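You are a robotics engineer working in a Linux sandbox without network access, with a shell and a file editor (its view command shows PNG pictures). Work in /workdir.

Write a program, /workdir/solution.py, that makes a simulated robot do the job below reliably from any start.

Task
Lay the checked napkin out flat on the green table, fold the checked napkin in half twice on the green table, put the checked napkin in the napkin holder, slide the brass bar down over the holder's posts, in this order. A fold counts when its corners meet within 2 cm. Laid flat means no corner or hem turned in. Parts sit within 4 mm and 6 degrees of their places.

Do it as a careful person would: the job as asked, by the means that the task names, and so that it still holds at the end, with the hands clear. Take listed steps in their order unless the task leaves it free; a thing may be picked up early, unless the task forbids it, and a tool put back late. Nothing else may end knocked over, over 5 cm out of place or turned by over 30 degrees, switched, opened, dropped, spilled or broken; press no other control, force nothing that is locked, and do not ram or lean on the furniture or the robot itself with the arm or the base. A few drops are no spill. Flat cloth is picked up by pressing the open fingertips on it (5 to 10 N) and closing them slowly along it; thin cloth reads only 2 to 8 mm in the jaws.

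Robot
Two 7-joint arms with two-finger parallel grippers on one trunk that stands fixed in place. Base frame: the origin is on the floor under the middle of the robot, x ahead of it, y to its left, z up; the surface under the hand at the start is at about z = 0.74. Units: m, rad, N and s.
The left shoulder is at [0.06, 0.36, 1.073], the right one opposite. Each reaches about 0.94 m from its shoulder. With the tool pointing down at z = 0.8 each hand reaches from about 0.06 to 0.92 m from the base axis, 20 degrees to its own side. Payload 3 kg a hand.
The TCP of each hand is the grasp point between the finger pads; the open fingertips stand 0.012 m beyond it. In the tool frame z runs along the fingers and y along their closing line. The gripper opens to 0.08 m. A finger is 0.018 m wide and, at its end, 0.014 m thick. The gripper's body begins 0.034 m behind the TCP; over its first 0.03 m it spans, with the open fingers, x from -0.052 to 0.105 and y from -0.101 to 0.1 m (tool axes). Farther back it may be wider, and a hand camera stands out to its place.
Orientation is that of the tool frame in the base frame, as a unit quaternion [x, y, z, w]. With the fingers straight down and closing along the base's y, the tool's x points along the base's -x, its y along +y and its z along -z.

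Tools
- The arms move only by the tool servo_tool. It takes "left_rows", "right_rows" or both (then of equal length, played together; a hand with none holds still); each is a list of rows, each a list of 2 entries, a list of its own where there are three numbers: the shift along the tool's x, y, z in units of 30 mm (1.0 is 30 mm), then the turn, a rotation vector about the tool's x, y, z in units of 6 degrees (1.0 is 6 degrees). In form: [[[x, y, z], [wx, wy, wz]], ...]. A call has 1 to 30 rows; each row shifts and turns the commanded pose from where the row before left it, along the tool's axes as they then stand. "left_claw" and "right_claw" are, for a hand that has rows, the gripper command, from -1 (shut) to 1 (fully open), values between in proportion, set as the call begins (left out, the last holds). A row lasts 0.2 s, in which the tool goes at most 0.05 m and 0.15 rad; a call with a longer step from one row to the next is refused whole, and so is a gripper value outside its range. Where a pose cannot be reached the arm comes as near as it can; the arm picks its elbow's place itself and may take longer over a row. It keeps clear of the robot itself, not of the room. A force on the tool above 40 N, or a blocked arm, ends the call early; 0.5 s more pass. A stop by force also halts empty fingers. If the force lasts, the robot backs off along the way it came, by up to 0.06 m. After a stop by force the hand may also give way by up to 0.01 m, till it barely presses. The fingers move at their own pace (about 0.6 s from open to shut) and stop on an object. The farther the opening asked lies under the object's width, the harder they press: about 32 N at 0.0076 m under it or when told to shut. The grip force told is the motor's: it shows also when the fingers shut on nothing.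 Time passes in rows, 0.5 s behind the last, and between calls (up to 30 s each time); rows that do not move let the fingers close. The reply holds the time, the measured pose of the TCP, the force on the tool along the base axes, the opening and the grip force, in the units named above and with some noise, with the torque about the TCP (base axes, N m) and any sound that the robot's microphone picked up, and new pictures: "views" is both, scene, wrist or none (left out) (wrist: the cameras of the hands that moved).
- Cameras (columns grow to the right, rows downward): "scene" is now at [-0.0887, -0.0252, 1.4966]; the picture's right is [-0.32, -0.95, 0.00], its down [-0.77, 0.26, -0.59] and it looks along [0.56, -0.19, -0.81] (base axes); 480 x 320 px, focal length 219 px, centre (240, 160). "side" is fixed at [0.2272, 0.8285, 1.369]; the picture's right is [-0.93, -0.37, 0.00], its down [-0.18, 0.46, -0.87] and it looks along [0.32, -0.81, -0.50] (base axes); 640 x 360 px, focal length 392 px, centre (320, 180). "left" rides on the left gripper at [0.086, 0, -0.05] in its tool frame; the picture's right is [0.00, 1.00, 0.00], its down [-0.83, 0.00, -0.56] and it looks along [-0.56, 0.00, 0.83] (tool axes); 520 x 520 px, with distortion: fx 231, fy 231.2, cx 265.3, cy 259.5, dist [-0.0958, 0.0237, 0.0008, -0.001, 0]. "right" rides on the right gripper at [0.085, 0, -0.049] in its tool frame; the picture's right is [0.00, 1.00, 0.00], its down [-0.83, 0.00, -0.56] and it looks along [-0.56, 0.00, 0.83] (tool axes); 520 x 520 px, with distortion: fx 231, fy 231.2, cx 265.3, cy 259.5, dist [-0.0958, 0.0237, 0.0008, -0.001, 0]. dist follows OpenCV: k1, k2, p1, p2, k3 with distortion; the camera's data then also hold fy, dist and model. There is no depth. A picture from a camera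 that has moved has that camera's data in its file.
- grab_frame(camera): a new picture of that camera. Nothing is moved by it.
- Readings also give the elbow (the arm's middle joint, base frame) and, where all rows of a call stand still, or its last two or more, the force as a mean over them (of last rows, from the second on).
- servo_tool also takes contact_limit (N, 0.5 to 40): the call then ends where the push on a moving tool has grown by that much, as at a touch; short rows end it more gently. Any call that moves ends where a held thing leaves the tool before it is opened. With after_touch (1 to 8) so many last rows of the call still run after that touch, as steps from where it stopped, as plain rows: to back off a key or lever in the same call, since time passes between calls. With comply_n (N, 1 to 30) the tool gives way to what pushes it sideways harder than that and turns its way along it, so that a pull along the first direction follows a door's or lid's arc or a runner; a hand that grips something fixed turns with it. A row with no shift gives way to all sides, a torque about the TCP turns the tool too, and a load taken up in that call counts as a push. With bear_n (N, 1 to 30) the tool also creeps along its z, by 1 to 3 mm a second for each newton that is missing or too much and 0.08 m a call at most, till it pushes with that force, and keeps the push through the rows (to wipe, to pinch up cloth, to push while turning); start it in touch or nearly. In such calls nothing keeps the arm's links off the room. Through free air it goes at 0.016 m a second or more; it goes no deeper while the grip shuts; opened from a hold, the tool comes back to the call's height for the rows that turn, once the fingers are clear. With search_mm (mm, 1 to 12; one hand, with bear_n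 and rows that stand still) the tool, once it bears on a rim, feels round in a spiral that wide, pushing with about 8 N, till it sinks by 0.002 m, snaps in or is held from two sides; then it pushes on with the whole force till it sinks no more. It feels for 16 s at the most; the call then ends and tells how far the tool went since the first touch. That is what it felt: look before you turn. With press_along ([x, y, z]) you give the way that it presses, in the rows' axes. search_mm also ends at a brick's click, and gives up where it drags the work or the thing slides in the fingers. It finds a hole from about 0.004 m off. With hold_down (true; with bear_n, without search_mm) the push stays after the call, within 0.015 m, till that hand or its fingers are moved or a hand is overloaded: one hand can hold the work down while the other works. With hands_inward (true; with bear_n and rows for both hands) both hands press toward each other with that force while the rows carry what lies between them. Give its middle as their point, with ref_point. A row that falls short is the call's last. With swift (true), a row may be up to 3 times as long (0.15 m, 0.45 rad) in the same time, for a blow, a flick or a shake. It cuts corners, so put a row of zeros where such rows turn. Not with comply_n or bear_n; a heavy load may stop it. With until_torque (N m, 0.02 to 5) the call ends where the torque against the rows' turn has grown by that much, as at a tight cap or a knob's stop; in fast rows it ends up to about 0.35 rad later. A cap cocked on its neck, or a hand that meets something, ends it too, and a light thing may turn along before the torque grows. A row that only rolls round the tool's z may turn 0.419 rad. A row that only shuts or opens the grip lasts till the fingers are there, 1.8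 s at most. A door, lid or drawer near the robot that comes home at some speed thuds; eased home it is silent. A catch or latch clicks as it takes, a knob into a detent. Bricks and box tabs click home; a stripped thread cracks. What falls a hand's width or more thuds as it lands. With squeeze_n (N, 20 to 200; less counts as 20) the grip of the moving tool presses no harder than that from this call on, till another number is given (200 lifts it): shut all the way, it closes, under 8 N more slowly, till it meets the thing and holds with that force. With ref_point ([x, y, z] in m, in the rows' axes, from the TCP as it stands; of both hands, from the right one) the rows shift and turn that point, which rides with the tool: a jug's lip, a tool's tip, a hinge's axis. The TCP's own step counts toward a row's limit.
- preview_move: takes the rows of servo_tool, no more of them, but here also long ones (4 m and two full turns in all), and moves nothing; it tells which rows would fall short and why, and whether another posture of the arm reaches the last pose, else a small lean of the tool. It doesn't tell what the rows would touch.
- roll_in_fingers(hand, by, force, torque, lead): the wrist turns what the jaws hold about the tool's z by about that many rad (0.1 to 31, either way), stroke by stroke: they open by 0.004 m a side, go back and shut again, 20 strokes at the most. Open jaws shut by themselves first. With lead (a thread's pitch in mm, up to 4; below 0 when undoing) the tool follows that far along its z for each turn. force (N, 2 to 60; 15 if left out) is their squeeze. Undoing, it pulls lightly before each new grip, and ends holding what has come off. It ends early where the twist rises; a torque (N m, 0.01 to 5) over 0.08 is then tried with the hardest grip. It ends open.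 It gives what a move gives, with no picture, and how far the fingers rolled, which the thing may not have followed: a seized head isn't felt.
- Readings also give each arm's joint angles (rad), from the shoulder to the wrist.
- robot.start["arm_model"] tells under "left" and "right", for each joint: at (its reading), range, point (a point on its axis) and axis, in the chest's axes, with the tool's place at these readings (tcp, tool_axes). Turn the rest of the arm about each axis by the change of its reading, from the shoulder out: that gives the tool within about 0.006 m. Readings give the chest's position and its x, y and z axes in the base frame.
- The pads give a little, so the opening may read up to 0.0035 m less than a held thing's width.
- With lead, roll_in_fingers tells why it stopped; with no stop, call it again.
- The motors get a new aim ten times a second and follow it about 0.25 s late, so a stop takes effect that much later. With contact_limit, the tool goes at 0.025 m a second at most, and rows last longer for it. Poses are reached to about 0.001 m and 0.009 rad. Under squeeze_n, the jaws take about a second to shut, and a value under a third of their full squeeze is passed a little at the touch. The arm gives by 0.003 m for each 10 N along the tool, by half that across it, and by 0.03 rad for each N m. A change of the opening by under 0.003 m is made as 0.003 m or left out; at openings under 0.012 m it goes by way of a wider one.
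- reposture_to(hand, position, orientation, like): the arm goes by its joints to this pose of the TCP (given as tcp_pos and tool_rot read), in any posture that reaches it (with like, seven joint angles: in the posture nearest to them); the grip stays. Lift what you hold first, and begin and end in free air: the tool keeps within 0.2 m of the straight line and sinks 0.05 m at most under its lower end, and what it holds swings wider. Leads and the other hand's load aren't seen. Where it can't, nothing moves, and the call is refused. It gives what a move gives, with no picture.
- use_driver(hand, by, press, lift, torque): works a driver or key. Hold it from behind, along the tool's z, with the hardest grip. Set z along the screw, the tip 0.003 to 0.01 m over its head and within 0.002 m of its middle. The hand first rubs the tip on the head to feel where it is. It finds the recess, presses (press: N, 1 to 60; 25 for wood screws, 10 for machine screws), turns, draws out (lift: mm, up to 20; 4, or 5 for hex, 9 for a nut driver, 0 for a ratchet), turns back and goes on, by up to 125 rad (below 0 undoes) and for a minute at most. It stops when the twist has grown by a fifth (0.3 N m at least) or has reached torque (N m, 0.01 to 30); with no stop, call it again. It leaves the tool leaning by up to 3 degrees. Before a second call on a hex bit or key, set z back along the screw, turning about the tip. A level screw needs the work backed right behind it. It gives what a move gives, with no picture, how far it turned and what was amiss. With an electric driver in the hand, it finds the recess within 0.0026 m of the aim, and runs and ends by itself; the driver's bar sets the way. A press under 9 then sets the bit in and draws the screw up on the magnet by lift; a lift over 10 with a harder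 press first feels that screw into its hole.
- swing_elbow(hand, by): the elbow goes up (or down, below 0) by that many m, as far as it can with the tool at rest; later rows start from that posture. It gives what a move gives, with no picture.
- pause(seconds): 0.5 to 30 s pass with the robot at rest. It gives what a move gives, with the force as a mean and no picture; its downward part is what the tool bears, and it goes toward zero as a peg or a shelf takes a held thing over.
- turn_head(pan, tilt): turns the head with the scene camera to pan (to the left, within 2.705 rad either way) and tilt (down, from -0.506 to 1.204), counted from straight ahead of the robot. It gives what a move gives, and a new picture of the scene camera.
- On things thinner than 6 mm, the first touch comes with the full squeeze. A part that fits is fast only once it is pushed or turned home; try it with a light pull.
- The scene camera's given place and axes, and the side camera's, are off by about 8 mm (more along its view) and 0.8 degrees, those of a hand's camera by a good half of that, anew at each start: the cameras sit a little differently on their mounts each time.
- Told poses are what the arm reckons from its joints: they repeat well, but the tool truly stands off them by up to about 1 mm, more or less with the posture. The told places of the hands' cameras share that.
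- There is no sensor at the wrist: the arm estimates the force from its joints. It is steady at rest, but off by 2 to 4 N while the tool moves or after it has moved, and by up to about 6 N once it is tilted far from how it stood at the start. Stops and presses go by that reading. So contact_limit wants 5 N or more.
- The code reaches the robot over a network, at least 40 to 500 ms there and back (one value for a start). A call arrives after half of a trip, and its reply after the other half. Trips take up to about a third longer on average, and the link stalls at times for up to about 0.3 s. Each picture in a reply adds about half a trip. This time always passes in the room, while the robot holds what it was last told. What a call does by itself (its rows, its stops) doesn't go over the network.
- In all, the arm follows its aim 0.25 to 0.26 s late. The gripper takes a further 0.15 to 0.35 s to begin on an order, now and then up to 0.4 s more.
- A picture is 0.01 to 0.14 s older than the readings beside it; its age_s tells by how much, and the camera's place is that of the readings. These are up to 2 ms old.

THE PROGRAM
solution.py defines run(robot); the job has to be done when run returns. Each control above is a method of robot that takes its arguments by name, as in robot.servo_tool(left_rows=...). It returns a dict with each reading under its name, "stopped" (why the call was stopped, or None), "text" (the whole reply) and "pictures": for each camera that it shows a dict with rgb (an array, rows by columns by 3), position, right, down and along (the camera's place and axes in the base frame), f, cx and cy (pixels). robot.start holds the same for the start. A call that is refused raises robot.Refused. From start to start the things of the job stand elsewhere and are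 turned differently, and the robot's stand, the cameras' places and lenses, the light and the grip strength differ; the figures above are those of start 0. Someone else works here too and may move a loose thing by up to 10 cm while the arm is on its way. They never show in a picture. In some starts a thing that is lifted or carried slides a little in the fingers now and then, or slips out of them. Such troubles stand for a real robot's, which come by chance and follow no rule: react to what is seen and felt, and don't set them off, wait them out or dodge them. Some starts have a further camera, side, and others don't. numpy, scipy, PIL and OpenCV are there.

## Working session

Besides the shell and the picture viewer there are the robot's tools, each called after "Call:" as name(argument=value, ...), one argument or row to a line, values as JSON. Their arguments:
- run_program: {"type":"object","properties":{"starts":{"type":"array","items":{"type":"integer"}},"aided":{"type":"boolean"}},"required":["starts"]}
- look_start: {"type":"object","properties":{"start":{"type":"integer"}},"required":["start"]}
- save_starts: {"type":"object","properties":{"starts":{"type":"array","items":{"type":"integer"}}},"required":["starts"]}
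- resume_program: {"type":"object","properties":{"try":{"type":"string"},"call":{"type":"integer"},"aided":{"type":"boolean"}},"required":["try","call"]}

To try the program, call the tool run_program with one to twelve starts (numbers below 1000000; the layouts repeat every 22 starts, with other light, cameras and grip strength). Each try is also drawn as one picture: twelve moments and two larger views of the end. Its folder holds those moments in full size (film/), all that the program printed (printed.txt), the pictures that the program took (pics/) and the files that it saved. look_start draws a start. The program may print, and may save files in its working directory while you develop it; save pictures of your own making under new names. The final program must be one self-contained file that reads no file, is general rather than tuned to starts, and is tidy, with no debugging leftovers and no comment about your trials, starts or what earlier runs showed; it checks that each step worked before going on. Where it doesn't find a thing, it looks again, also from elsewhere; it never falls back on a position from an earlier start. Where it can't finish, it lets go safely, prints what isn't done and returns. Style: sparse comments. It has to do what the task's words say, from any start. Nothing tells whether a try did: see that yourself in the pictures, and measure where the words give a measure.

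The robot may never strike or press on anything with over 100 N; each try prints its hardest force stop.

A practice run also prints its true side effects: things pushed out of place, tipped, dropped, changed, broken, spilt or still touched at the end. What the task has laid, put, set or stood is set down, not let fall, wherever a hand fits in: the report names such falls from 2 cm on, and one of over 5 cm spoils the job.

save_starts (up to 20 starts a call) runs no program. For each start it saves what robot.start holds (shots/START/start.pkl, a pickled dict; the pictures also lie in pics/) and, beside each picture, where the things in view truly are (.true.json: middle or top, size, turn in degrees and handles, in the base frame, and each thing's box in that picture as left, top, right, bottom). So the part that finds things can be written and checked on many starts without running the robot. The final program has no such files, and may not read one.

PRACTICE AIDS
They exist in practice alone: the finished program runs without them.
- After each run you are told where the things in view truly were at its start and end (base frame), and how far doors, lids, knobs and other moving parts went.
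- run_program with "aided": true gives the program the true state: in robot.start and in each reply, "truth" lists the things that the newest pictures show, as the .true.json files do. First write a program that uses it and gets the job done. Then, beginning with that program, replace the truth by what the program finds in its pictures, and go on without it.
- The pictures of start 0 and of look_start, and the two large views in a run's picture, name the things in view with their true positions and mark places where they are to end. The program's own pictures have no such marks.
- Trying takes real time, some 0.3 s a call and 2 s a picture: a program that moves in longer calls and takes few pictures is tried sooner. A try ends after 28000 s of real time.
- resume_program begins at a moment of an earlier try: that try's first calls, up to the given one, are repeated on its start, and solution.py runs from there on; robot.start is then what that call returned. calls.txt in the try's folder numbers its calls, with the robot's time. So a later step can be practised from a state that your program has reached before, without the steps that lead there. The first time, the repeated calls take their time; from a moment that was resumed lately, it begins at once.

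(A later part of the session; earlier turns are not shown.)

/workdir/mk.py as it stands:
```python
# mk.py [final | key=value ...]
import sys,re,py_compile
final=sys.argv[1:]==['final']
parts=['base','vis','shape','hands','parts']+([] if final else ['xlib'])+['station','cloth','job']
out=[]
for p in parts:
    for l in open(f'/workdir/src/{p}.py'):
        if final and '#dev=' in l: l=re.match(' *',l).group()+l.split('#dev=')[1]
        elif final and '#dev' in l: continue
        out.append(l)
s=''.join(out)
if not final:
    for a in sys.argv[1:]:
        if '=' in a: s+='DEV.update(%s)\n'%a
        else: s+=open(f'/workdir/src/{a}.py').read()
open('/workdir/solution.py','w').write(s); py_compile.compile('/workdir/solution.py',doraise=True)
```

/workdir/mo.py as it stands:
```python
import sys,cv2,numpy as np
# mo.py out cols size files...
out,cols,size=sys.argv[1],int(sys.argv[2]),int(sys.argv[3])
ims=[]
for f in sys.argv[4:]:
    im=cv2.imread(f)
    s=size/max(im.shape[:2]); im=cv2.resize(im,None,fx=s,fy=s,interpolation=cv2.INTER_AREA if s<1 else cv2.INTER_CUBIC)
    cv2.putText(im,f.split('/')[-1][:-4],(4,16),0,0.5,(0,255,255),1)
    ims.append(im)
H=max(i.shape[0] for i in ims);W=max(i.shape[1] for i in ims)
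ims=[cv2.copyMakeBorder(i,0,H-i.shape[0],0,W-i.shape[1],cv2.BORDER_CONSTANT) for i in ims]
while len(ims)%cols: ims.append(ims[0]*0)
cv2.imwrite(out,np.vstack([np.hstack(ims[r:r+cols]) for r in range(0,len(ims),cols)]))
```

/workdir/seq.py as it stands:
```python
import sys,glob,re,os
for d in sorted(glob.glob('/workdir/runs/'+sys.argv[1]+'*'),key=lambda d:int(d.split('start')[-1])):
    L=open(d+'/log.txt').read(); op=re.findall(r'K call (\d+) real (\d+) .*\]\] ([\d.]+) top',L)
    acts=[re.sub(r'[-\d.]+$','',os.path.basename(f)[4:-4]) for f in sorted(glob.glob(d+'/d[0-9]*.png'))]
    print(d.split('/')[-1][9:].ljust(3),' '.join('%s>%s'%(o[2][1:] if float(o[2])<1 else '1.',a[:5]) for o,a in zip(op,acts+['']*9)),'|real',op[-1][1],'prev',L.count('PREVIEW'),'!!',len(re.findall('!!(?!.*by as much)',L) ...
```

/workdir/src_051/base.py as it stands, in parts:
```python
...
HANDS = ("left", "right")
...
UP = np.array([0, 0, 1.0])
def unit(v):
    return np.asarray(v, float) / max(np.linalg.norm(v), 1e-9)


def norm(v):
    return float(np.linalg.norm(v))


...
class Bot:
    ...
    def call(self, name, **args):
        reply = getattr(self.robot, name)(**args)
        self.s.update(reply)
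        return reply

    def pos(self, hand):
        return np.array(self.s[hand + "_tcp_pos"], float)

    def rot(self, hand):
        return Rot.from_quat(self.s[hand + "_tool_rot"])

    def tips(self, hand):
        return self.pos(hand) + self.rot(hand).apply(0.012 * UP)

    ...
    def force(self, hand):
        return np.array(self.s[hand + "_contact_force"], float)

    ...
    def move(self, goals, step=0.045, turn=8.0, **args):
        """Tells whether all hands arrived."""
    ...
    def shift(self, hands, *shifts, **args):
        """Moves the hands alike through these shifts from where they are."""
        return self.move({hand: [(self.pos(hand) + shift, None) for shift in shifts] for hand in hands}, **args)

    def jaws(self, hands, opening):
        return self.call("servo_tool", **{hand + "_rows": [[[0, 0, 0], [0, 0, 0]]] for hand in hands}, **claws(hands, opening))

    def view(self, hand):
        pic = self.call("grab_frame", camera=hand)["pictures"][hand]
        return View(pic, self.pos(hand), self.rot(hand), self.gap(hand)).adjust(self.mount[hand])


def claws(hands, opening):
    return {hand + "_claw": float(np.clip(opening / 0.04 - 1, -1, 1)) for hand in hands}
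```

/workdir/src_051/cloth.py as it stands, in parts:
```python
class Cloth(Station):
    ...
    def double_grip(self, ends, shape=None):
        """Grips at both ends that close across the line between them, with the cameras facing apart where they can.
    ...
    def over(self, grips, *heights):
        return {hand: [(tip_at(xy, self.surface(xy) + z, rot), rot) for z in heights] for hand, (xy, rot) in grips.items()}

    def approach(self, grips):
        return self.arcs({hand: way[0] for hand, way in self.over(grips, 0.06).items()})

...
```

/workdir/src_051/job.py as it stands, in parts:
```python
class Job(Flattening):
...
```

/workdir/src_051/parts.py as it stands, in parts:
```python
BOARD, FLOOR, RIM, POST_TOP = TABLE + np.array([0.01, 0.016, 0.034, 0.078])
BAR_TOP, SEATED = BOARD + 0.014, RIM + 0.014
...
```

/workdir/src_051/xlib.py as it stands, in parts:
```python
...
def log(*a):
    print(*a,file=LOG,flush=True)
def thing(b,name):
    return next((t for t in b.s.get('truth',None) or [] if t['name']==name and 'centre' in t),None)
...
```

```bash
cd /workdir; python3 seq.py 052; grep -A14 CRASH runs/052*/log.txt | cut -c1-200 | tail -20; sed -n '/LAYOUT/,$p' runs/052_start2/log.txt | grep -v "K call" | cut -c1-170 | head -70; python3 mo.py v/a.png 8 240 runs/052_start2/d*.png runs/052_start5/d*.png
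```

```text
2   .26>trail .32>trail .31>fetch .32>near .6>near .8>drag .93>far .86>end |real 416 prev 0 !! 0 
5   .27>trail .48>trail .42>trail .43>trail .45>trail .37>fetch .58>far .64>end |real 399 prev 0 !! 0 
LAYOUT 0.19901097174695961 [ 0.293 -0.351]
SURVEY 7 share 0.278 stale 0
pair -3.0 True -1.0 [ 0.472 -0.657] [ 0.57  -0.805] False
pair -3.1 True -1.0 [ 0.483 -0.661] [ 0.605 -0.769] False
pair -3.6 True -1.0 [ 0.452 -0.712] [ 0.619 -0.711] False
pair -4.7 True -1.0 [ 0.596 -0.669] [ 0.516 -0.787] False
pair -5.4 True 1.0 [ 0.473 -0.662] [ 0.584 -0.779] False
touch t52 | r [ 0.487 -0.66   0.755] Fz6.0 g0.0598 0.0
shut t58 | r [ 0.488 -0.66   0.754] Fz6.2 g0.0032 8.4
lift t59 | r [ 0.487 -0.661  0.783] Fz0.2 g0.0032 8.3
laid t69 | r [ 0.612 -0.63   0.757] Fz1.3 g0.0032 8.2
SURVEY 6 share 0.349 stale 0
pair -1.6 True -1.0 [ 0.581 -0.391] [ 0.608 -0.633] False
pair -2.4 True 1.0 [ 0.53  -0.443] [ 0.568 -0.623] False
pair -2.8 True 1.0 [ 0.521 -0.461] [ 0.663 -0.607] False
pair -3.1 True -1.0 [ 0.54  -0.417] [ 0.606 -0.64 ] False
pair -3.1 True -1.0 [ 0.613 -0.447] [ 0.611 -0.628] False
touch t82 | r [ 0.597 -0.402  0.755] Fz7.2 g0.0602 0.3
shut t88 | r [ 0.597 -0.403  0.755] Fz7.0 g0.0024 8.5
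lift t89 | r [ 0.596 -0.403  0.781] Fz-0.4 g0.0024 8.3
laid t98 | r [ 0.613 -0.629  0.756] Fz1.7 g0.0024 9.0
REPOSTURE right [ 0.609 -0.456  1.048] [ 0.609 -0.455  1.048]
SURVEY 5 share 0.331 stale 0
pair -0.1 True 1.0 [ 0.537 -0.399] [ 0.622 -0.618] False
touch t116 | r [ 0.539 -0.399  0.754] Fz7.5 g0.0598 0.0
shut t122 | r [ 0.54  -0.399  0.754] Fz7.3 g0.0024 7.9
lift t123 | r [ 0.538 -0.399  0.781] Fz1.4 g0.0021 7.7
laid t126 | r [ 0.459 -0.295  0.758] Fz1.2 g0.0021 8.0
SURVEY 4 share 0.341 stale 1
pair 1.3 True 1.0 [ 0.461 -0.301] [ 0.566 -0.548] True
touch t144 | l [ 0.464 -0.294  0.756] Fz7.8 g0.0598 0.0 | r [ 0.568 -0.552  0.756] Fz6.5 g0.0598 0.0
shut t150 | l [ 0.464 -0.294  0.756] Fz7.4 g0.0024 7.4 | r [ 0.569 -0.552  0.756] Fz6.9 g0.0032 43.1
lift t151 | l [ 0.463 -0.293  0.783] Fz2.7 g0.0024 6.6 | r [ 0.569 -0.551  0.784] Fz0.9 g0.0032 42.9
   !! 65 servo_tool 155.6 stopped in row 3 (right hand): the force on the tool changed by as much as was asked; the commanded pose now lies on the row's line, as far alon
   span 0.276
   stations [ 0.305 -0.372] [ 0.686 -0.152]
laid t165 | l [ 0.682 -0.147  0.761] Fz3.2 g0.0024 7.2 | r [ 0.825 -0.39   0.76 ] Fz1.4 g0.0032 42.6
SURVEY 3 share 0.648 stale 2
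pair 2.4 True 1.0 [ 0.563 -0.297] [ 0.742 -0.454] True
touch t183 | l [ 0.561 -0.292  0.757] Fz7.3 g0.0598 0.5 | r [ 0.745 -0.457  0.756] Fz6.0 g0.0598 0.1
shut t189 | l [ 0.562 -0.292  0.757] Fz7.0 g0.0021 13.9 | r [ 0.745 -0.456  0.757] Fz5.5 g0.0032 5.4
lift t190 | l [ 0.563 -0.291  0.784] Fz1.9 g0.0021 13.5 | r [ 0.744 -0.456  0.783] Fz0.8 g0.0032 4.3
   !! 80 servo_tool 196.0 stopped in row 4 (right hand): the force on the tool changed by as much as was asked; the commanded pose now lies on the row's line, as far alon
   span 0.253
   stations [ 0.686 -0.152] [ 0.305 -0.372]
laid t207 | l [ 0.304 -0.367  0.761] Fz3.0 g0.0021 13.8 | r [ 0.434 -0.595  0.765] Fz9.6 g0.0046 9.2
REPOSTURE left [0.421 0.349 1.01 ] [0.42 0.35 1.01]
SURVEY 2 share 0.840 stale 2
touch t230 | r [ 0.593 -0.362  0.754] Fz3.8 g0.0801 0.1
stroked t233 | r [ 0.708 -0.301  0.754] Fz4.4 g0.0801 0.1
SURVEY 1 share 0.960 stale 2
flat? [0.33  0.287 0.303 0.325] [0.441 0.438] 0.960 [2.357 2.052 3.181 3.573] [24.928 28.252 28.482 28.071]
pair 1.3 True -1.0 [ 0.612 -0.191] [ 0.737 -0.445] True
touch t247 | l [ 0.61  -0.189  0.756] Fz7.8 g0.0598 0.1 | r [ 0.739 -0.449  0.756] Fz6.2 g0.0598 0.0
shut t253 | l [ 0.61  -0.19   0.756] Fz6.8 g0.0024 5.1 | r [ 0.739 -0.449  0.756] Fz5.8 g0.0024 4.6
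lift t254 | l [ 0.609 -0.189  0.783] Fz1.5 g0.0024 4.7 | r [ 0.738 -0.449  0.783] Fz1.4 g0.0024 4.6
   !! 101 servo_tool 260.2 stopped in row 4 (right hand): the force on the tool changed by as much as was asked; the commanded pose now lies on the row's line, as far alo
   span 0.306
   stations [ 0.305 -0.372] [ 0.686 -0.152]
laid t272 | l [ 0.684 -0.148  0.764] Fz3.4 g0.0028 6.5 | r [ 0.837 -0.418  0.762] Fz1.0 g0.0024 4.5
SURVEY 0 share 0.902 stale 2
flat? [0.296 0.322 0.277 0.339] [0.428 0.446] 0.902 [2.573 2.975 3.352 4.576] [28.216 24.065 28.349 25.461]
END 0 real 417 t 284
```

View /workdir/v/a.png

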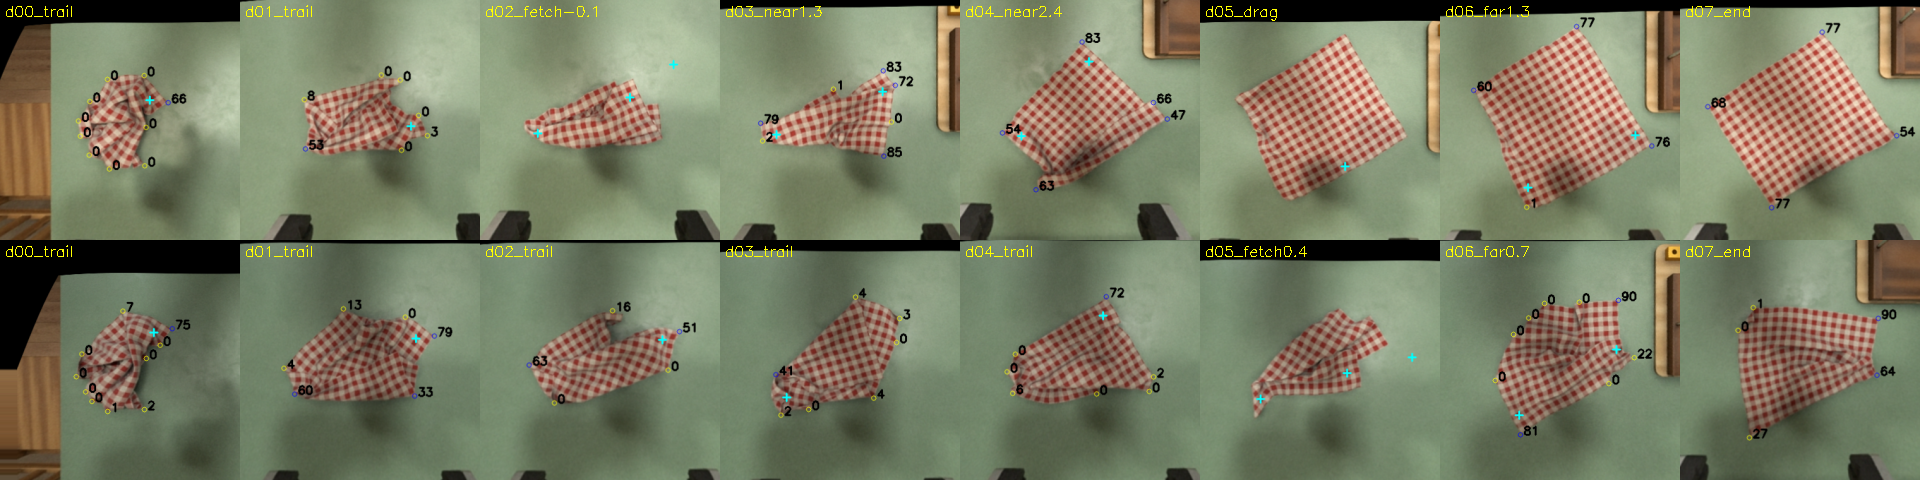

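```bash
cd /workdir && python3 mk.py moves=3 guard
```

```text
(no output)
```

Call:
resume_program(
  try="024_start2",
  call=215,
  aided=true,
)

```text
start 2: the program ran to its end; ended at 643 s after 83 calls; force stops 0; side effects: none; picture: runs/053_start2/film.png
truly, at the start (base frame, m): checked napkin middle [0.547, -0.731, 0.76], its own corners [[0.65, -0.701, 0.741], [0.567, -0.777, 0.741], [0.573, -0.781, 0.778], [0.492, -0.62, 0.741]], 26% lying open; green table top [0.596, -0.3, 0.74], turned -90.0 degrees; napkin holder top [0.442, -0.02, 0.756], turned -90.0 degrees; brass bar middle [0.277, -0.02, 0.757], turned -90.0 degrees; napkin holder middle [0.442, -0.02, 0.784], turned -90.0 degrees; slim maple board middle [0.405, -0.02, 0.745], turned -90.0 degrees
truly, at the end (base frame, m): checked napkin middle [0.661, -0.326, 0.742], its own corners [[0.436, -0.261, 0.743], [0.668, -0.141, 0.757], [0.815, -0.412, 0.769], [0.609, -0.546, 0.743]], 87% lying open; green table top [0.596, -0.3, 0.74], turned -90.0 degrees; napkin holder top [0.442, -0.02, 0.756], turned -90.0 degrees; brass bar middle [0.277, -0.02, 0.757], turned -90.0 degrees; napkin holder middle [0.442, -0.02, 0.784], turned -90.0 degrees
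Stopped: the napkin did not come to lie flat. Not done: laying the napkin flat, folding it twice, putting it in the holder, sliding the bar over the posts.
```

```bash
cd /workdir; d=$(ls -d runs/* | tail -1); grep -A14 CRASH $d/log.txt | cut -c1-200 | tail -20; sed -n '/LAYOUT/,$p' $d/log.txt | grep -v -E "K call|   part" | cut -c1-210 | head -90; python3 mo.py v/a.png 5 380 $d/d*.png
```

```text
LAYOUT 0.1984631178197274 [ 0.293 -0.351]
SURVEY 3 share 1.015 stale 0
flat? [0.327 0.316 0.322 0.332] [0.457 0.46 ] 1.015 [5.156 5.061 2.359 2.746] [28.032 28.116 28.231 28.325]
   halfway -0.8 count 28.30 len 0.331
   halfway -1.8 count 28.19 len 0.332
touch t531 | l [ 0.5   -0.274  0.756] Fz6.6 g0.0451 0.0 | r [ 0.625 -0.507  0.756] Fz8.1 g0.0451 0.0
shut t534 | l [ 0.5   -0.274  0.756] Fz6.8 g0.0018 42.4 | r [ 0.625 -0.507  0.756] Fz7.6 g0.0018 43.6
lift t535 | l [ 0.5   -0.273  0.783] Fz2.3 g0.0018 42.8 | r [ 0.625 -0.507  0.783] Fz1.2 g0.0018 42.7
   GAPS lifted max 0 top 0.784 at [0.558, -0.39]
   GAPS hang max 22 10[15, 16, -23] 32[13, -14, 2] top 0.946 at [0.743, -0.285]
laid t546 | l [ 0.44  -0.307  0.768] Fz2.8 g0.0018 42.4 | r [ 0.572 -0.535  0.767] Fz1.2 g0.0018 43.8
folded? 0.1709 0.3475 fill 0.956
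   GAPS FOLDED max 22 10[15, 16, 1] 32[4, -13, 11] top 0.765 at [0.563, -0.387]
SURVEY 2 share 0.522 stale 0
pair 0.1 True 1.0 [ 0.459 -0.281] [ 0.6   -0.538] True
touch t565 | l [ 0.46  -0.279  0.757] Fz6.7 g0.0598 0.0 | r [ 0.602 -0.541  0.756] Fz6.3 g0.0598 0.1
shut t574 | l [ 0.459 -0.279  0.757] Fz5.5 g0.0032 13.1 | r [ 0.602 -0.541  0.756] Fz5.4 g0.0115 42.5
lift t575 | l [ 0.459 -0.278  0.785] Fz2.3 g0.0032 13.7 | r [ 0.602 -0.541  0.784] Fz1.4 g0.0115 42.4
   !! 53 servo_tool 579.5 stopped in row 4 (right hand): the force on the tool changed by as much as was asked; the commanded pose now lies on the row's line, as far along as the tool got
   span 0.301
   stations [ 0.305 -0.372] [ 0.686 -0.152]
laid t589 | l [ 0.682 -0.15   0.762] Fz6.2 g0.0032 12.5 | r [ 0.836 -0.412  0.761] Fz1.1 g0.0115 42.4
SURVEY 1 share 0.539 stale 1
pair 1.3 True 1.0 [ 0.632 -0.176] [ 0.699 -0.445] True
touch t609 | l [ 0.631 -0.173  0.756] Fz6.9 g0.0595 0.0 | r [ 0.7   -0.449  0.756] Fz7.5 g0.0598 0.7
shut t615 | l [ 0.63  -0.174  0.756] Fz6.5 g0.0024 5.9 | r [ 0.7   -0.449  0.756] Fz5.5 g0.0032 5.2
lift t616 | l [ 0.63  -0.173  0.783] Fz1.6 g0.0024 4.3 | r [ 0.699 -0.448  0.783] Fz0.6 g0.0032 4.9
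   !! 69 servo_tool 621.0 stopped in row 3 (right hand): the force on the tool changed by as much as was asked; the commanded pose now lies on the row's line, as far along as the tool got
   span 0.282
   stations [ 0.305 -0.372] [ 0.686 -0.152]
laid t632 | l [ 0.681 -0.152  0.762] Fz2.8 g0.0024 4.5 | r [ 0.824 -0.396  0.761] Fz1.5 g0.0028 5.5
SURVEY 0 share 0.910 stale 2
flat? [0.292 0.334 0.28  0.327] [0.438 0.437] 0.910 [1.993 4.517 3.454 1.275] [28.222 23.879 28.179 25.796]
END 0 real 866 t 642
```

View /workdir/v/a.png

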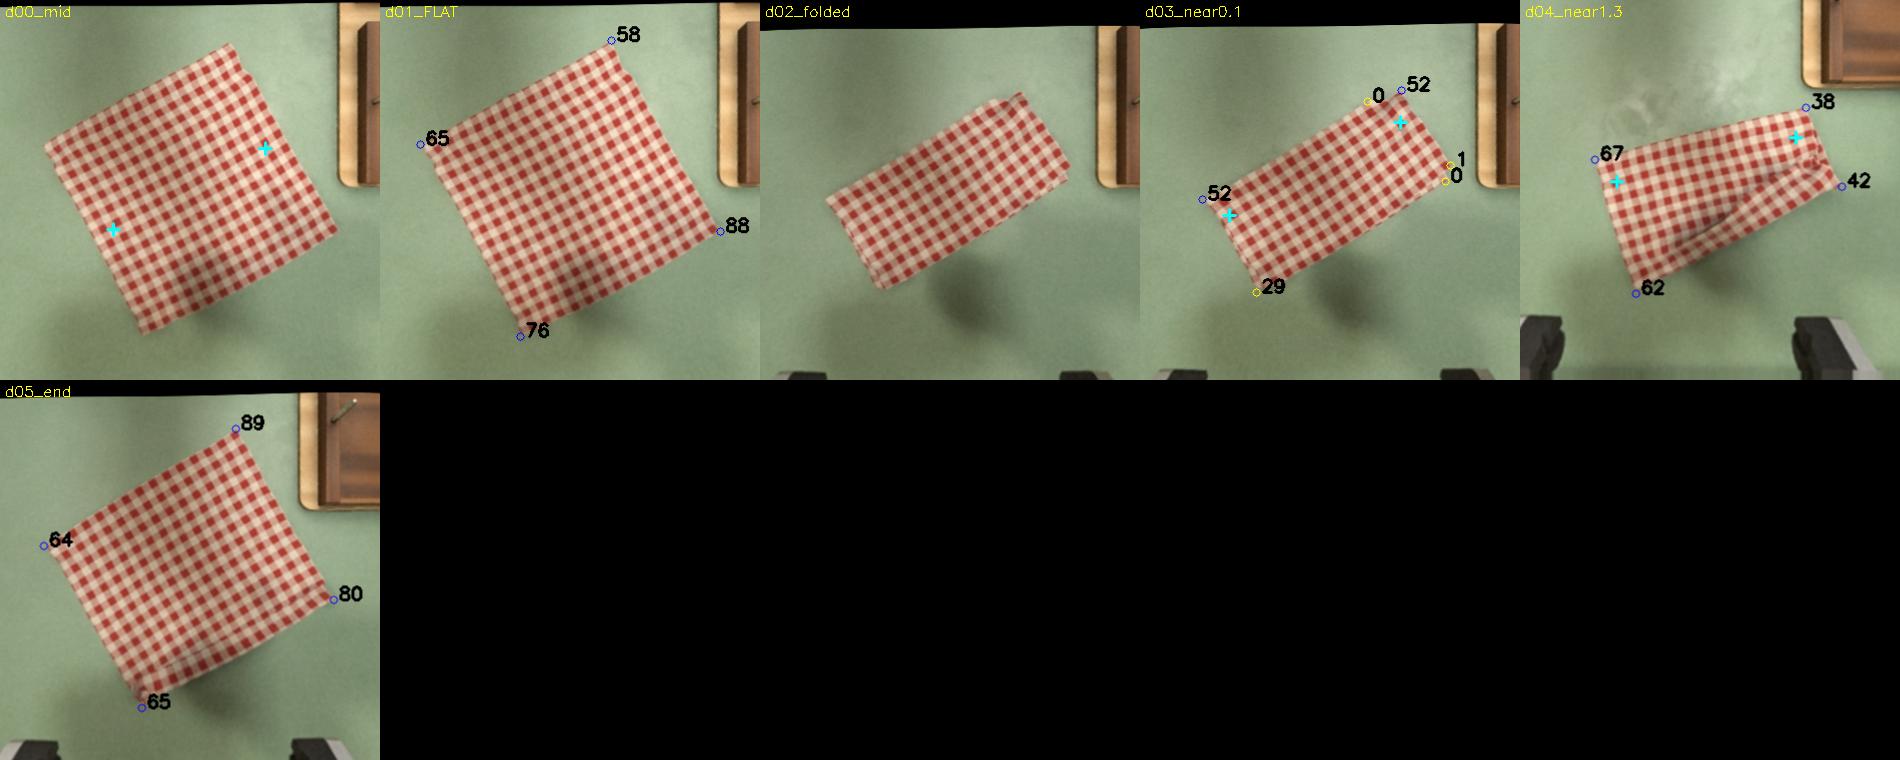

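```bash
cd /workdir && ls old; for d in runs/02[5-9]* runs/03* runs/04[0-3]*; do echo "== ${d##*/} $(grep -E 'GAPS|ALL4|===' $d/log.txt | cut -c1-150 | tr -s ' ' | head -${N:-8})"; done 2>/dev/null | cut -c1-170 | head -120
```

```text
bench.py
e1.py
e10.py
e11.py
e12.py
e13.py
e14.py
e15.py
e16.py
e17.py
e18.py
e19.py
e2.py
e20.py
e3.py
e4.py
e5.py
e6.py
e7.py
e8.py
e9.py
== 025_start2 === LAY 1 0.04 1
== 026_start2  GAPS {}
=== LAY 1 -1
 GAPS {}
=== LAY 1 1
 GAPS {}
 GAPS {}
=== FOLD True
 GAPS {(1, 0): [20.0, -10.0], (3, 2): [-55.0, 9.0]}
== 027_start2  GAPS {}
=== FOLD True
 GAPS {(1, 0): [6.0, 5.0], (3, 2): [11.0, -11.0]}
 GAPS {(1, 0): [25.0, 7.0], (3, 2): [-24.0, -6.0]}
== 028_start2  GAPS {} top 0.752
 GAPS hang {(1, 0): [4.0, -2.0, -13.0], (3, 2): [7.0, 8.0, 30.0]} top 0.922
 GAPS lay 0.135 {(1, 0): [-8.0, -2.0, -6.0], (3, 2): [-18.0, 7.0, 6.0]} top 0.889
 GAPS lay 0.050 {(1, 0): [-18.0, -6.0, 0.0], (3, 2): [-15.0, 5.0, 9.0]} top 0.802
 GAPS lay 0.022 {(1, 0): [1.0, -1.0, -1.0], (3, 2): [-24.0, 6.0, 12.0]} top 0.775
 GAPS lay 0.010 {(1, 0): [24.0, 4.0, 2.0], (3, 2): [-25.0, -1.0, 13.0]} top 0.765
 GAPS open {(1, 0): [24.0, 4.0, 0.0], (3, 2): [-25.0, -1.0, 13.0]} top 0.759
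 GAPS up {(1, 0): [24.0, 4.0, 0.0], (3, 2): [-25.0, -1.0, 13.0]} top 0.76
== 029_start2  GAPS {} top 0.752
 GAPS hang {(1, 0): [4.0, 3.0, -2.0], (3, 2): [17.0, -3.0, 4.0]} top 0.945
 GAPS lay 0.155 {(1, 0): [3.0, 5.0, -2.0], (3, 2): [15.0, -4.0, 4.0]} top 0.911
 GAPS lay 0.110 {(1, 0): [-8.0, 7.0, 0.0], (3, 2): [17.0, -10.0, 7.0]} top 0.866
 GAPS lay 0.060 {(1, 0): [-4.0, 7.0, 0.0], (3, 2): [11.0, -9.0, 12.0]} top 0.815
 GAPS lay 0.035 {(1, 0): [-4.0, 8.0, 0.0], (3, 2): [6.0, -7.0, 12.0]} top 0.791
 GAPS lay 0.022 {(1, 0): [-4.0, 8.0, 0.0], (3, 2): [5.0, -6.0, 12.0]} top 0.777
 GAPS lay 0.012 {(1, 0): [-2.0, 8.0, 0.0], (3, 2): [2.0, -7.0, 12.0]} top 0.769
== 030_start2  GAPS {(1, 0): [-2.0, 8.0, 0.0], (3, 2): [2.0, -7.0, 11.0]} top 0.757
 GAPS hang {(3, 0): [29.0, 16.0, 7.0]} top 0.943
 GAPS lay 0.155 {(2, 0): [-57.0, 81.0, 0.0], (3, 0): [26.0, 7.0, 6.0]} top 0.91
 GAPS lay 0.110 {(3, 0): [19.0, 20.0, 0.0]} top 0.865
 GAPS lay 0.060 {(3, 0): [18.0, 14.0, -3.0]} top 0.815
 GAPS lay 0.035 {(3, 0): [14.0, 8.0, 6.0]} top 0.81
 GAPS lay 0.022 {(3, 0): [7.0, 2.0, 11.0]} top 0.783
 GAPS lay 0.012 {(3, 0): [3.0, 2.0, 13.0]} top 0.78
== 031_start2  GAPS {(1, 0): [-2.0, 8.0, 0.0], (3, 2): [2.0, -7.0, 11.0]} top 0.757
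 GAPS bear {(1, 0): [-2.0, 8.0, 0.0], (3, 2): [2.0, -7.0, 11.0]} top 0.756
 GAPS {(1, 0): [-1.0, 5.0, 0.0], (3, 2): [3.0, -7.0, 11.0]} top 0.756
 GAPS {(1, 0): [-1.0, 4.0, 0.0], (3, 2): [3.0, -7.0, 11.0]} top 0.764
 GAPS {(1, 0): [-1.0, 3.0, 0.0], (3, 2): [2.0, -8.0, 11.0]} top 0.77
 GAPS {(1, 0): [-1.0, 3.0, 0.0], (3, 2): [1.0, -12.0, 12.0]} top 0.774
 GAPS shut {(1, 0): [-1.0, 3.0, -1.0], (3, 2): [1.0, -13.0, 12.0]} top 0.782
 GAPS hang {(1, 0): [-1.0, -3.0, -7.0], (2, 0): [21.0, 38.0, -12.0], (2, 1): [21.0, 41.0, -5.0], (3, 0): [11.0, 71.0, -9.0], (3, 1): [12.0, 74.0, -2
== 032_start2  GAPS {(1, 0): [-2.0, 8.0, 0.0], (3, 2): [2.0, -7.0, 11.0]} top 0.757
 GAPS shut {(1, 0): [-10.0, -8.0, 0.0], (3, 2): [-3.0, -18.0, 10.0]} top 0.765
 GAPS hang {(1, 0): [14.0, 6.0, -15.0], (2, 0): [40.0, 29.0, -19.0], (2, 1): [26.0, 23.0, -4.0], (3, 0): [38.0, 78.0, -12.0], (3, 1): [24.0, 72.0, 3
 GAPS lay 0.110 {(1, 0): [35.0, 34.0, 0.0], (2, 0): [61.0, 51.0, 0.0], (2, 1): [26.0, 17.0, 0.0], (3, 1): [23.0, 79.0, 0.0], (3, 2): [-3.0, 62.0, 0.
 GAPS lay 0.060 {(1, 0): [28.0, 38.0, -5.0], (2, 0): [40.0, 42.0, -5.0], (2, 1): [13.0, 4.0, 0.0], (3, 0): [26.0, 93.0, -4.0], (3, 1): [-1.0, 55.0, 
 GAPS {(1, 0): [22.0, 34.0, -3.0], (2, 0): [29.0, 33.0, -3.0], (2, 1): [6.0, -1.0, 0.0], (3, 0): [16.0, 83.0, 2.0], (3, 1): [-7.0, 49.0, 5.0], (3, 
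== 033_start2  GAPS {(1, 0): [-2.0, 8.0, 0.0], (3, 2): [2.0, -7.0, 11.0]} top 0.757
=== axis -59.54852834755902 [ 0.57 -0.399] 0.3394461290956904
 GAPS {(1, 0): [6.0, 4.0, 0.0], (3, 2): [-3.0, -7.0, 11.0]} top 0.754
=== axis -18.648058077428942 [ 0.571 -0.397] 0.33673053873471837
 GAPS {(1, 0): [7.0, -3.0, 0.0], (3, 2): [-7.0, -3.0, 11.0]} top 0.754
=== axis 28.956289204794544 [ 0.573 -0.397] 0.3366175322894489
== 034_start2  GAPS {(1, 0): [-2.0, 8.0, 0.0], (3, 2): [2.0, -7.0, 11.0]} top 0.757
=== axis -59.591190195971585 [ 0.57 -0.399] 0.3386030822909025
 GAPS {(1, 0): [8.0, -1.0, 0.0], (3, 2): [-7.0, -3.0, 11.0]} top 0.754
=== axis 30.288705923560343 [ 0.558 -0.34 ] 0.33802632097404833
=== FOLD2 True [array([ 0.528, -0.287]), array([ 0.593, -0.4 ])] 0.13032910519581314
 GAPS shut {(1, 0): [-5.0, 6.0, 0.0], (3, 2): [-13.0, -2.0, 12.0]} top 0.767
 GAPS hang {(1, 0): [-12.0, 22.0, -20.0], (2, 0): [13.0, 12.0, -20.0], (2, 1): [24.0, -10.0, 0.0], (3, 0): [29.0, 9.0, 0.0], (3, 1): [41.0, -13.0, 2
 GAPS laid {(1, 0): [35.0, 26.0, -2.0], (2, 0): [41.0, 18.0, -2.0], (2, 1): [6.0, -8.0, 0.0], (3, 0): [26.0, 11.0, 11.0], (3, 1): [-9.0, -14.0, 13.0
== 035_start2  GAPS {(1, 0): [8.0, -1.0, 0.0], (3, 2): [-7.0, -3.0, 11.0]} top 0.754
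=== FOLD2 True [array([ 0.524, -0.279]), array([ 0.592, -0.399])] 0.1377113380731719
 GAPS {(1, 0): [22.0, -2.0, -1.0], (2, 0): [57.0, -10.0, 0.0], (2, 1): [35.0, -7.0, 1.0], (3, 0): [35.0, -21.0, 11.0], (3, 1): [13.0, -19.0, 12.0],
== 036_start2  GAPS {(1, 0): [8.0, -1.0, 0.0], (3, 2): [-7.0, -3.0, 11.0]} top 0.754
=== FOLD2 True [array([ 0.525, -0.283]), array([ 0.592, -0.397])] 0.13220877507323422
 GAPS {(1, 0): [49.0, 78.0, -3.0], (2, 0): [42.0, 63.0, 5.0], (2, 1): [-6.0, -15.0, 8.0], (3, 0): [9.0, 10.0, 8.0], (3, 1): [-39.0, -68.0, 11.0], (
== 037_start2  GAPS {(1, 0): [8.0, -1.0, 0.0], (3, 2): [-7.0, -3.0, 11.0]} top 0.754
=== FOLD2 True [array([ 0.527, -0.285]), array([ 0.592, -0.397])] 0.13032304754874213
 GAPS {(1, 0): [19.0, 19.0, -3.0], (2, 0): [16.0, -15.0, -3.0], (2, 1): [-3.0, -34.0, 0.0], (3, 0): [-3.0, -24.0, 8.0], (3, 1): [-23.0, -43.0, 11.0
== 038_start2  GAPS {(1, 0): [8.0, -1.0, 0.0], (3, 2): [-7.0, -3.0, 11.0]} top 0.754
=== FOLD2 True [array([ 0.527, -0.285]), array([ 0.593, -0.398])] 0.13130915870794388
 GAPS {(1, 0): [7.0, 5.0, 0.0], (2, 0): [28.0, 12.0, 0.0], (2, 1): [21.0, 6.0, 0.0], (3, 0): [12.0, 6.0, 14.0], (3, 1): [4.0, 0.0, 14.0], (3, 2): [
== 039_start2  GAPS {(1, 0): [7.0, 5.0, 0.0], (2, 0): [28.0, 12.0, 0.0], (2, 1): [21.0, 6.0, 0.0], (3, 0): [12.0, 6.0, 14.0], (3, 1): [4.0, 0.0, 14.0], (3, 2): [
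=== STOW True [array([ 0.432, -0.324]), array([ 0.494, -0.437])] 0.12835463849851295
 ALL4 bear [-7. -5. 0.] [21. 6. 0.] [ 4. 0. 14.] max 30 top 0.762 | F10 g0.0381 0 | F9 g0.0374 0
 ALL4 0.030 [-7. -6. 0.] [19. 4. 0.] [ 2. -1. 14.] max 27 top 0.763 | F10 g0.0297 0 | F10 g0.0311 0
 ALL4 0.022 [-7. -6. 0.] [18. 6. 0.] [ 1. 1. 14.] max 27 top 0.765 | F10 g0.0220 1 | F8 g0.0203 1
 ALL4 0.014 [-5. -7. 0.] [14. 8. 0.] [-5. 2. 15.] max 24 top 0.766 | F10 g0.0140 8 | F8 g0.0136 0
 ALL4 0.000 [-2. -6. 0.] [11. 10. -1.] [-7. 3. 14.] max 21 top 0.767 | F11 g0.0101 41 | F8 g0.0035 15
 ALL4 over [ 27. -64. 46.] [ 8. 18. 20.] [ 46. -50. 72.] max 84 top 1.028 | F2 g0.0095 38 | F1 g0.0032 14
== 040_start2  GAPS {(1, 0): [7.0, 5.0, 0.0], (2, 0): [28.0, 12.0, 0.0], (2, 1): [21.0, 6.0, 0.0], (3, 0): [12.0, 6.0, 14.0], (3, 1): [4.0, 0.0, 14.0], (3, 2): [
=== STOW True [array([ 0.458, -0.311]), array([ 0.52 , -0.423])] 0.12832967738607556
 ALL4 bear [-7. -6. 0.] [21. 5. 0.] [ 6. -0. 14.] max 30 top 0.763 | F14 g0.0595 0 | F11 g0.0602 1
 ALL4 0.030 [-7. -6. 0.] [19. 5. 0.] [-2. -0. 14.] max 28 top 0.767 | F12 g0.0283 2 | F10 g0.0290 3
 ALL4 0.018 [-7. -6. 0.] [10. 0. 0.] [-13. -4. 15.] max 23 top 0.771 | F12 g0.0164 3 | F10 g0.0178 1
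 ALL4 0.000 [-6. -6. 0.] [ 8. -2. 0.] [-17. -5. 14.] max 25 top 0.765 | F13 g0.0073 23 | F12 g0.0042 9
 ALL4 over [ 10. -13. 0.] [ 33. -47. 58.] [ 51. -49. 85.] max 71 top 0.957 | F3 g0.0035 7 | F2 g0.0042 8
 ALL4 laid [-13. -3. 14.] [ 5. -45. 0.] [-16. -55. 9.] max 57 top 0.803 | F2 g0.0035 7 | F1 g0.0042 8
== 041_start2  GAPS {(1, 0): [7.0, 5.0, 0.0], (2, 0): [28.0, 12.0, 0.0], (2, 1): [21.0, 6.0, 0.0], (3, 0): [12.0, 6.0, 14.0], (3, 1): [4.0, 0.0, 14.0], (3, 2): [
=== VARIANT hang(j,*plough(j,sh,.055),end=-.055)
=== STOW True [array([ 0.44 , -0.319]), array([ 0.504, -0.432])] 0.12990549729549294
 ALL4 bear [-7. -5. 0.] [21. 6. 0.] [ 4. 0. 14.] max 30 top 0.762 | F12 g0.0584 0 | F9 g0.0588 0
 ALL4 shut [-7. -6. 0.] [19. 5. 0.] [-0. -1. 14.] max 28 top 0.775 | F10 g0.0035 43 | F11 g0.0038 43
 ALL4 over [ 2. -2. -8.] [ 11. 10. -15.] [25. 6. 6.] max 26 top 1.017 | F3 g0.0035 43 | F2 g0.0038 43
 ALL4 laid [-4. -4. -1.] [19. 10. -1.] [ 2. 3. 13.] max 27 top 0.804 | F3 g0.0035 43 | F2 g0.0038 43
 ALL4 end [-4. -4. 0.] [19. 10. 0.] [ 3. 4. 14.] max 27 top 0.782 | F3 g0.0801 0 | F1 g0.0801 0
== 042_start2  GAPS {(1, 0): [7.0, 5.0, 0.0], (2, 0): [28.0, 12.0, 0.0], (2, 1): [21.0, 6.0, 0.0], (3, 0): [12.0, 6.0, 14.0], (3, 1): [4.0, 0.0, 14.0], (3, 2): [
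=== VARIANT hang(j,*plough(j,sh,.072),end=-.045)
=== STOW True [array([ 0.448, -0.315]), array([ 0.512, -0.428])] 0.129905497295493
 ALL4 bear [-7. -5. 0.] [21. 6. 0.] [ 4. 0. 14.] max 30 top 0.762 | F10 g0.0756 0 | F9 g0.0759 0
 ALL4 shut [-8. -7. 0.] [20. 6. 0.] [ 1. 1. 14.] max 30 top 0.78 | F8 g0.0049 43 | F10 g0.0063 22
 ALL4 over [-3. -8. -4.] [ 10. 2. -16.] [25. 1. 5.] max 29 top 1.023 | F2 g0.0049 43 | F1 g0.0038 43
 ALL4 laid [-6. -7. 1.] [33. 18. 0.] [21. 12. 12.] max 46 top 0.809 | F3 g0.0049 44 | F3 g0.0038 43
 ALL4 end [-7. -8. 1.] [33. 18. 0.] [21. 11. 11.] max 48 top 0.797 | F3 g0.0798 0 | F1 g0.0801 0
== 043_start2  GAPS {(1, 0): [7.0, 5.0, 0.0], (2, 0): [28.0, 12.0, 0.0], (2, 1): [21.0, 6.0, 0.0], (3, 0): [12.0, 6.0, 14.0], (3, 1): [4.0, 0.0, 14.0], (3, 2): [
=== VARIANT ramp(j,*plough(j,to_far(j,sh),.034))
 ALL4 far [-7. -6. 0.] [21. 4. 0.] [ 5. -1. 14.] max 30 top 0.762 | F3 g0.0794 0 | F1 g0.0801 0
=== STOW True [array([0.627, 0.044]), array([ 0.636, -0.085])] 0.12983619723013373
 ALL4 bear [-7. -7. 0.] [21. 6. 0.] [ 5. -1. 14.] max 30 top 0.762 | F11 g0.0381 0 | F8 g0.0374 0
 ALL4 shut [-7. -6. 0.] [19. 6. 0.] [ 1. 0. 14.] max 28 top 0.765 | F10 g0.0042 5 | F10 g0.0038 13
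 ALL4 ramp [-4. -6. 2.] [ 8. 25. -4.] [-6. 22. 22.] max 33 top 0.817 | F4 g0.0042 6 | F1 g0.0032 11
 ALL4 laid [-6. -7. 1.] [11. 26. 3.] [-5. 24. 15.] max 37 top 0.791 | F3 g0.0042 5 | F2 g0.0032 11
```

```bash
cd /workdir && cat > src/xpinch.py <<'E'
def sides(b):
    b.call('grab_frame',camera='scene'); n=thing(b,'checked napkin')
    if not n: b.view('right'); n=thing(b,'checked napkin')
    k=np.array(n['own_corners'])[:,:2]; c=k.mean(0)
    L=sorted([p for p in k if (p-c)@W<0],key=lambda p:p@U); R=sorted([p for p in k if (p-c)@W>0],key=lambda p:p@U)
    return dict(left=L,right=R)
def roll(b,h): return 1000*b.rot(h).apply([0,1,0])[2]
def tq(b,h): return np.array(b.s[h+'_torque'])@b.rot(h).apply([1,0,0])
def pinch_bench(j,plan):
    b=j.bot; S=sides(b); first=True
    for g,F,mode in plan:
        mid={h:(S[h][0]+S[h][1])/2 for h in HANDS}; w=unit(mid['right']-mid['left'])
        grips=j.double_grip([mid['left']+.035*w,mid['right']-.035*w])
        if first: b.move(j.approach(grips)); first=False
        b.move(j.over(grips,.011,.006,.006),step=.015,**claws(HANDS,g))
        r0={h:(roll(b,h),tq(b,h)) for h in HANDS}
        b.move(j.over(grips,.004,.0025,.001),step=.015)
        for _ in range(6):
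            lacks={h:F-b.force(h)[2] for h in HANDS}
            if all(abs(l)<1+.1*F for l in lacks.values()): break
            b.move({h:(b.pos(h)-np.clip(.00025*l,-.004,.004)*UP,None) for h,l in lacks.items()},step=.002)
        r1={h:(roll(b,h),tq(b,h),b.force(h)[2],b.pos(h)[2]) for h in HANDS}; t0=b.s['t']
        if mode=='bear': b.call('servo_tool',**{h+'_rows':[[[0,0,0],[0,0,0]]]*12 for h in HANDS},**claws(HANDS,0),bear_n=F)
        else:
            for gap in ([0] if mode=='once' else [*np.arange(g-.008,.01,-.008),0]): b.jaws(HANDS,gap)
        for _ in range(2):
            if any(b.gap(h)>.008 for h in HANDS): b.jaws(HANDS,0)
        t1=b.s['t']; T=sides(b); out=[]
        for h in HANDS:
            u=unit(S[h][1]-S[h][0]); d=[1000*(T[h][i]-S[h][i])@u for i in (0,1)]
            out.append('%s len%.0f d%+.0f%+.0f mis%+.0f g%.1f F%.0f>%.0f roll%+.0f>%+.0f>%+.0f tq%+.2f'%(h[0],1000*norm(S[h][1]-S[h][0]),*d,2000*((T[h][0]+T[h][1])/2-b.tips(h)[:2])@u,1000*b.gap(h),r1[h][2],b.force(h)[2],r0[h][0],r1[h][0],roll(b,h),r1[h][1]-r0[h][1]))
        log('PB g%.0f F%d %s %.0fs |'%(1000*g,F,mode,t1-t0),' | '.join(out))
        b.jaws(HANDS,.08); b.shift(HANDS,.012*UP); S=sides(b)
    b.shift(HANDS,.06*UP)
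E
cat > src/x1.py <<'E'
def run(robot):
    j=Job(robot); j.holder=(np.array([.442,-.02,RIM]),90); j.bar=(np.array([.277,-.02,BAR_TOP]),90); j.front=.2; j.near=np.array([.293,-.351])
    pinch_bench(j,[(g,F,m) for F in (7,14,22) for g,m in ((.045,'once'),(.03,'once'),(.06,'once'),(.045,'bear'),(.045,'steps'),(.02,'once'))])
E
python3 mk.py xpinch x1 guard
```

```text
(no output)
```

Call:
resume_program(
  try="024_start2",
  call=215,
  aided=true,
)

```text
start 2: the program ran to its end; ended at 806 s after 206 calls; force stops 0; side effects: none; picture: runs/054_start2/film.png
truly, at the start (base frame, m): checked napkin middle [0.547, -0.731, 0.76], its own corners [[0.65, -0.701, 0.741], [0.567, -0.777, 0.741], [0.573, -0.781, 0.778], [0.492, -0.62, 0.741]], 26% lying open; green table top [0.596, -0.3, 0.74], turned -90.0 degrees; napkin holder top [0.442, -0.02, 0.756], turned -90.0 degrees; brass bar middle [0.277, -0.02, 0.757], turned -90.0 degrees; napkin holder middle [0.442, -0.02, 0.784], turned -90.0 degrees; slim maple board middle [0.405, -0.02, 0.745], turned -90.0 degrees
truly, at the end (base frame, m): checked napkin middle [0.54, -0.425, 0.743], its own corners [[0.532, -0.208, 0.741], [0.333, -0.387, 0.741], [0.538, -0.644, 0.741], [0.751, -0.453, 0.75]], 85% lying open; green table top [0.596, -0.3, 0.74], turned -90.0 degrees; napkin holder top [0.442, -0.02, 0.756], turned -90.0 degrees; brass bar middle [0.277, -0.02, 0.757], turned -90.0 degrees; napkin holder middle [0.442, -0.02, 0.784], turned -90.0 degrees; slim maple board middle [0.405, -0.02, 0.745], turned -90.0 degrees
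```

```bash
cd /workdir; d=$(ls -d runs/* | tail -1); cut -c1-200 $d/log.txt | head -50
```

```text
PB g45 F7 once 6s | l len328 d+18-22 mis-0 g4.9 F7>7 roll-1>-1>+1 tq-0.07 | r len320 d+14-1 mis+13 g0.0 F6>6 roll+4>-1>-9 tq-0.06
PB g30 F7 once 8s | l len288 d+0-24 mis-21 g8.4 F8>7 roll+2>-0>-4 tq+0.12 | r len302 d+0-35 mis-37 g2.1 F7>7 roll-1>-2>+4 tq-0.11
PB g60 F7 once 6s | l len290 d-2-18 mis-14 g1.8 F7>10 roll+1>-1>-1 tq-0.16 | r len291 d+21-1 mis+14 g2.4 F6>7 roll-7>+0>-2 tq+0.13
PB g45 F7 bear 8s | l len275 d-0-9 mis-6 g4.6 F6>7 roll-2>+1>-2 tq+0.01 | r len287 d+16+7 mis+21 g1.8 F6>7 roll+3>-3>-2 tq-0.17
PB g45 F7 steps 11s | l len271 d-1-7 mis-5 g2.1 F6>6 roll+5>-1>-3 tq+0.11 | r len297 d+9-4 mis+1 g1.8 F7>6 roll+3>-1>+2 tq-0.14
PB g20 F7 once 6s | l len271 d+0+1 mis+3 g1.0 F6>6 roll-4>+4>+2 tq+0.10 | r len291 d+0+1 mis-2 g1.0 F6>6 roll-5>+0>-1 tq-0.16
PB g45 F14 once 2s | l len280 d+7-24 mis-12 g1.8 F13>11 roll+2>-0>-4 tq+0.01 | r len294 d+9+1 mis+6 g1.8 F12>11 roll-1>-0>+3 tq+0.06
PB g30 F14 once 6s | l len266 d+2+3 mis+8 g1.8 F12>10 roll+1>+0>-0 tq+0.11 | r len295 d+19+1 mis+14 g0.3 F14>13 roll+4>-1>-5 tq-0.13
PB g60 F14 once 6s | l len276 d-3-14 mis-12 g3.2 F13>12 roll+7>-3>-5 tq-0.24 | r len303 d+27-22 mis-1 g3.2 F16>13 roll-3>+1>+0 tq-0.19
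PB g45 F14 bear 5s | l len266 d+0+6 mis+8 g1.8 F13>13 roll-3>-0>-1 tq+0.17 | r len254 d-3+2 mis-4 g1.8 F12>14 roll-2>-1>-1 tq+0.04
PB g45 F14 steps 10s | l len273 d+0+1 mis+8 g1.8 F12>13 roll+1>+1>+2 tq-0.03 | r len259 d-2+1 mis-5 g1.8 F12>10 roll-3>-1>+2 tq-0.09
PB g20 F14 once 6s | l len288 d+0+1 mis+5 g1.8 F12>12 roll-3>-3>-1 tq-0.10 | r len275 d+0+2 mis-4 g1.8 F12>12 roll-4>+0>+1 tq+0.03
PB g45 F22 once 8s | l len288 d-1-11 mis-5 g8.4 F20>19 roll-2>+1>+4 tq+0.05 | r len281 d+21+7 mis+22 g1.8 F22>19 roll-2>-1>-5 tq-0.30
PB g30 F22 once 6s | l len287 d-1-19 mis-14 g3.8 F19>17 roll+2>-1>-3 tq-0.10 | r len291 d+7+2 mis+3 g3.2 F20>21 roll-6>+1>+1 tq-0.02
PB g60 F22 once 6s | l len269 d-1-4 mis-5 g3.8 F19>17 roll+5>+1>-3 tq-0.14 | r len293 d+16-13 mis-1 g3.5 F21>18 roll-1>+1>-3 tq+0.03
PB g45 F22 bear 4s | l len262 d-1-1 mis+7 g1.8 F20>22 roll-5>-0>+0 tq+0.15 | r len283 d+10+3 mis+7 g5.9 F22>24 roll-6>-2>-4 tq+0.05
PB g45 F22 steps 18s | l len265 d+1+0 mis+4 g1.8 F22>19 roll+6>-1>+0 tq-0.05 | r len284 d+9+2 mis+5 g4.2 F21>18 roll-1>+1>-3 tq-0.23
PB g20 F22 once 6s | l len267 d+0+0 mis+2 g1.4 F21>20 roll+4>-1>+0 tq-0.01 | r len276 d-1+1 mis-3 g1.8 F22>21 roll+3>+1>-2 tq+0.20
```

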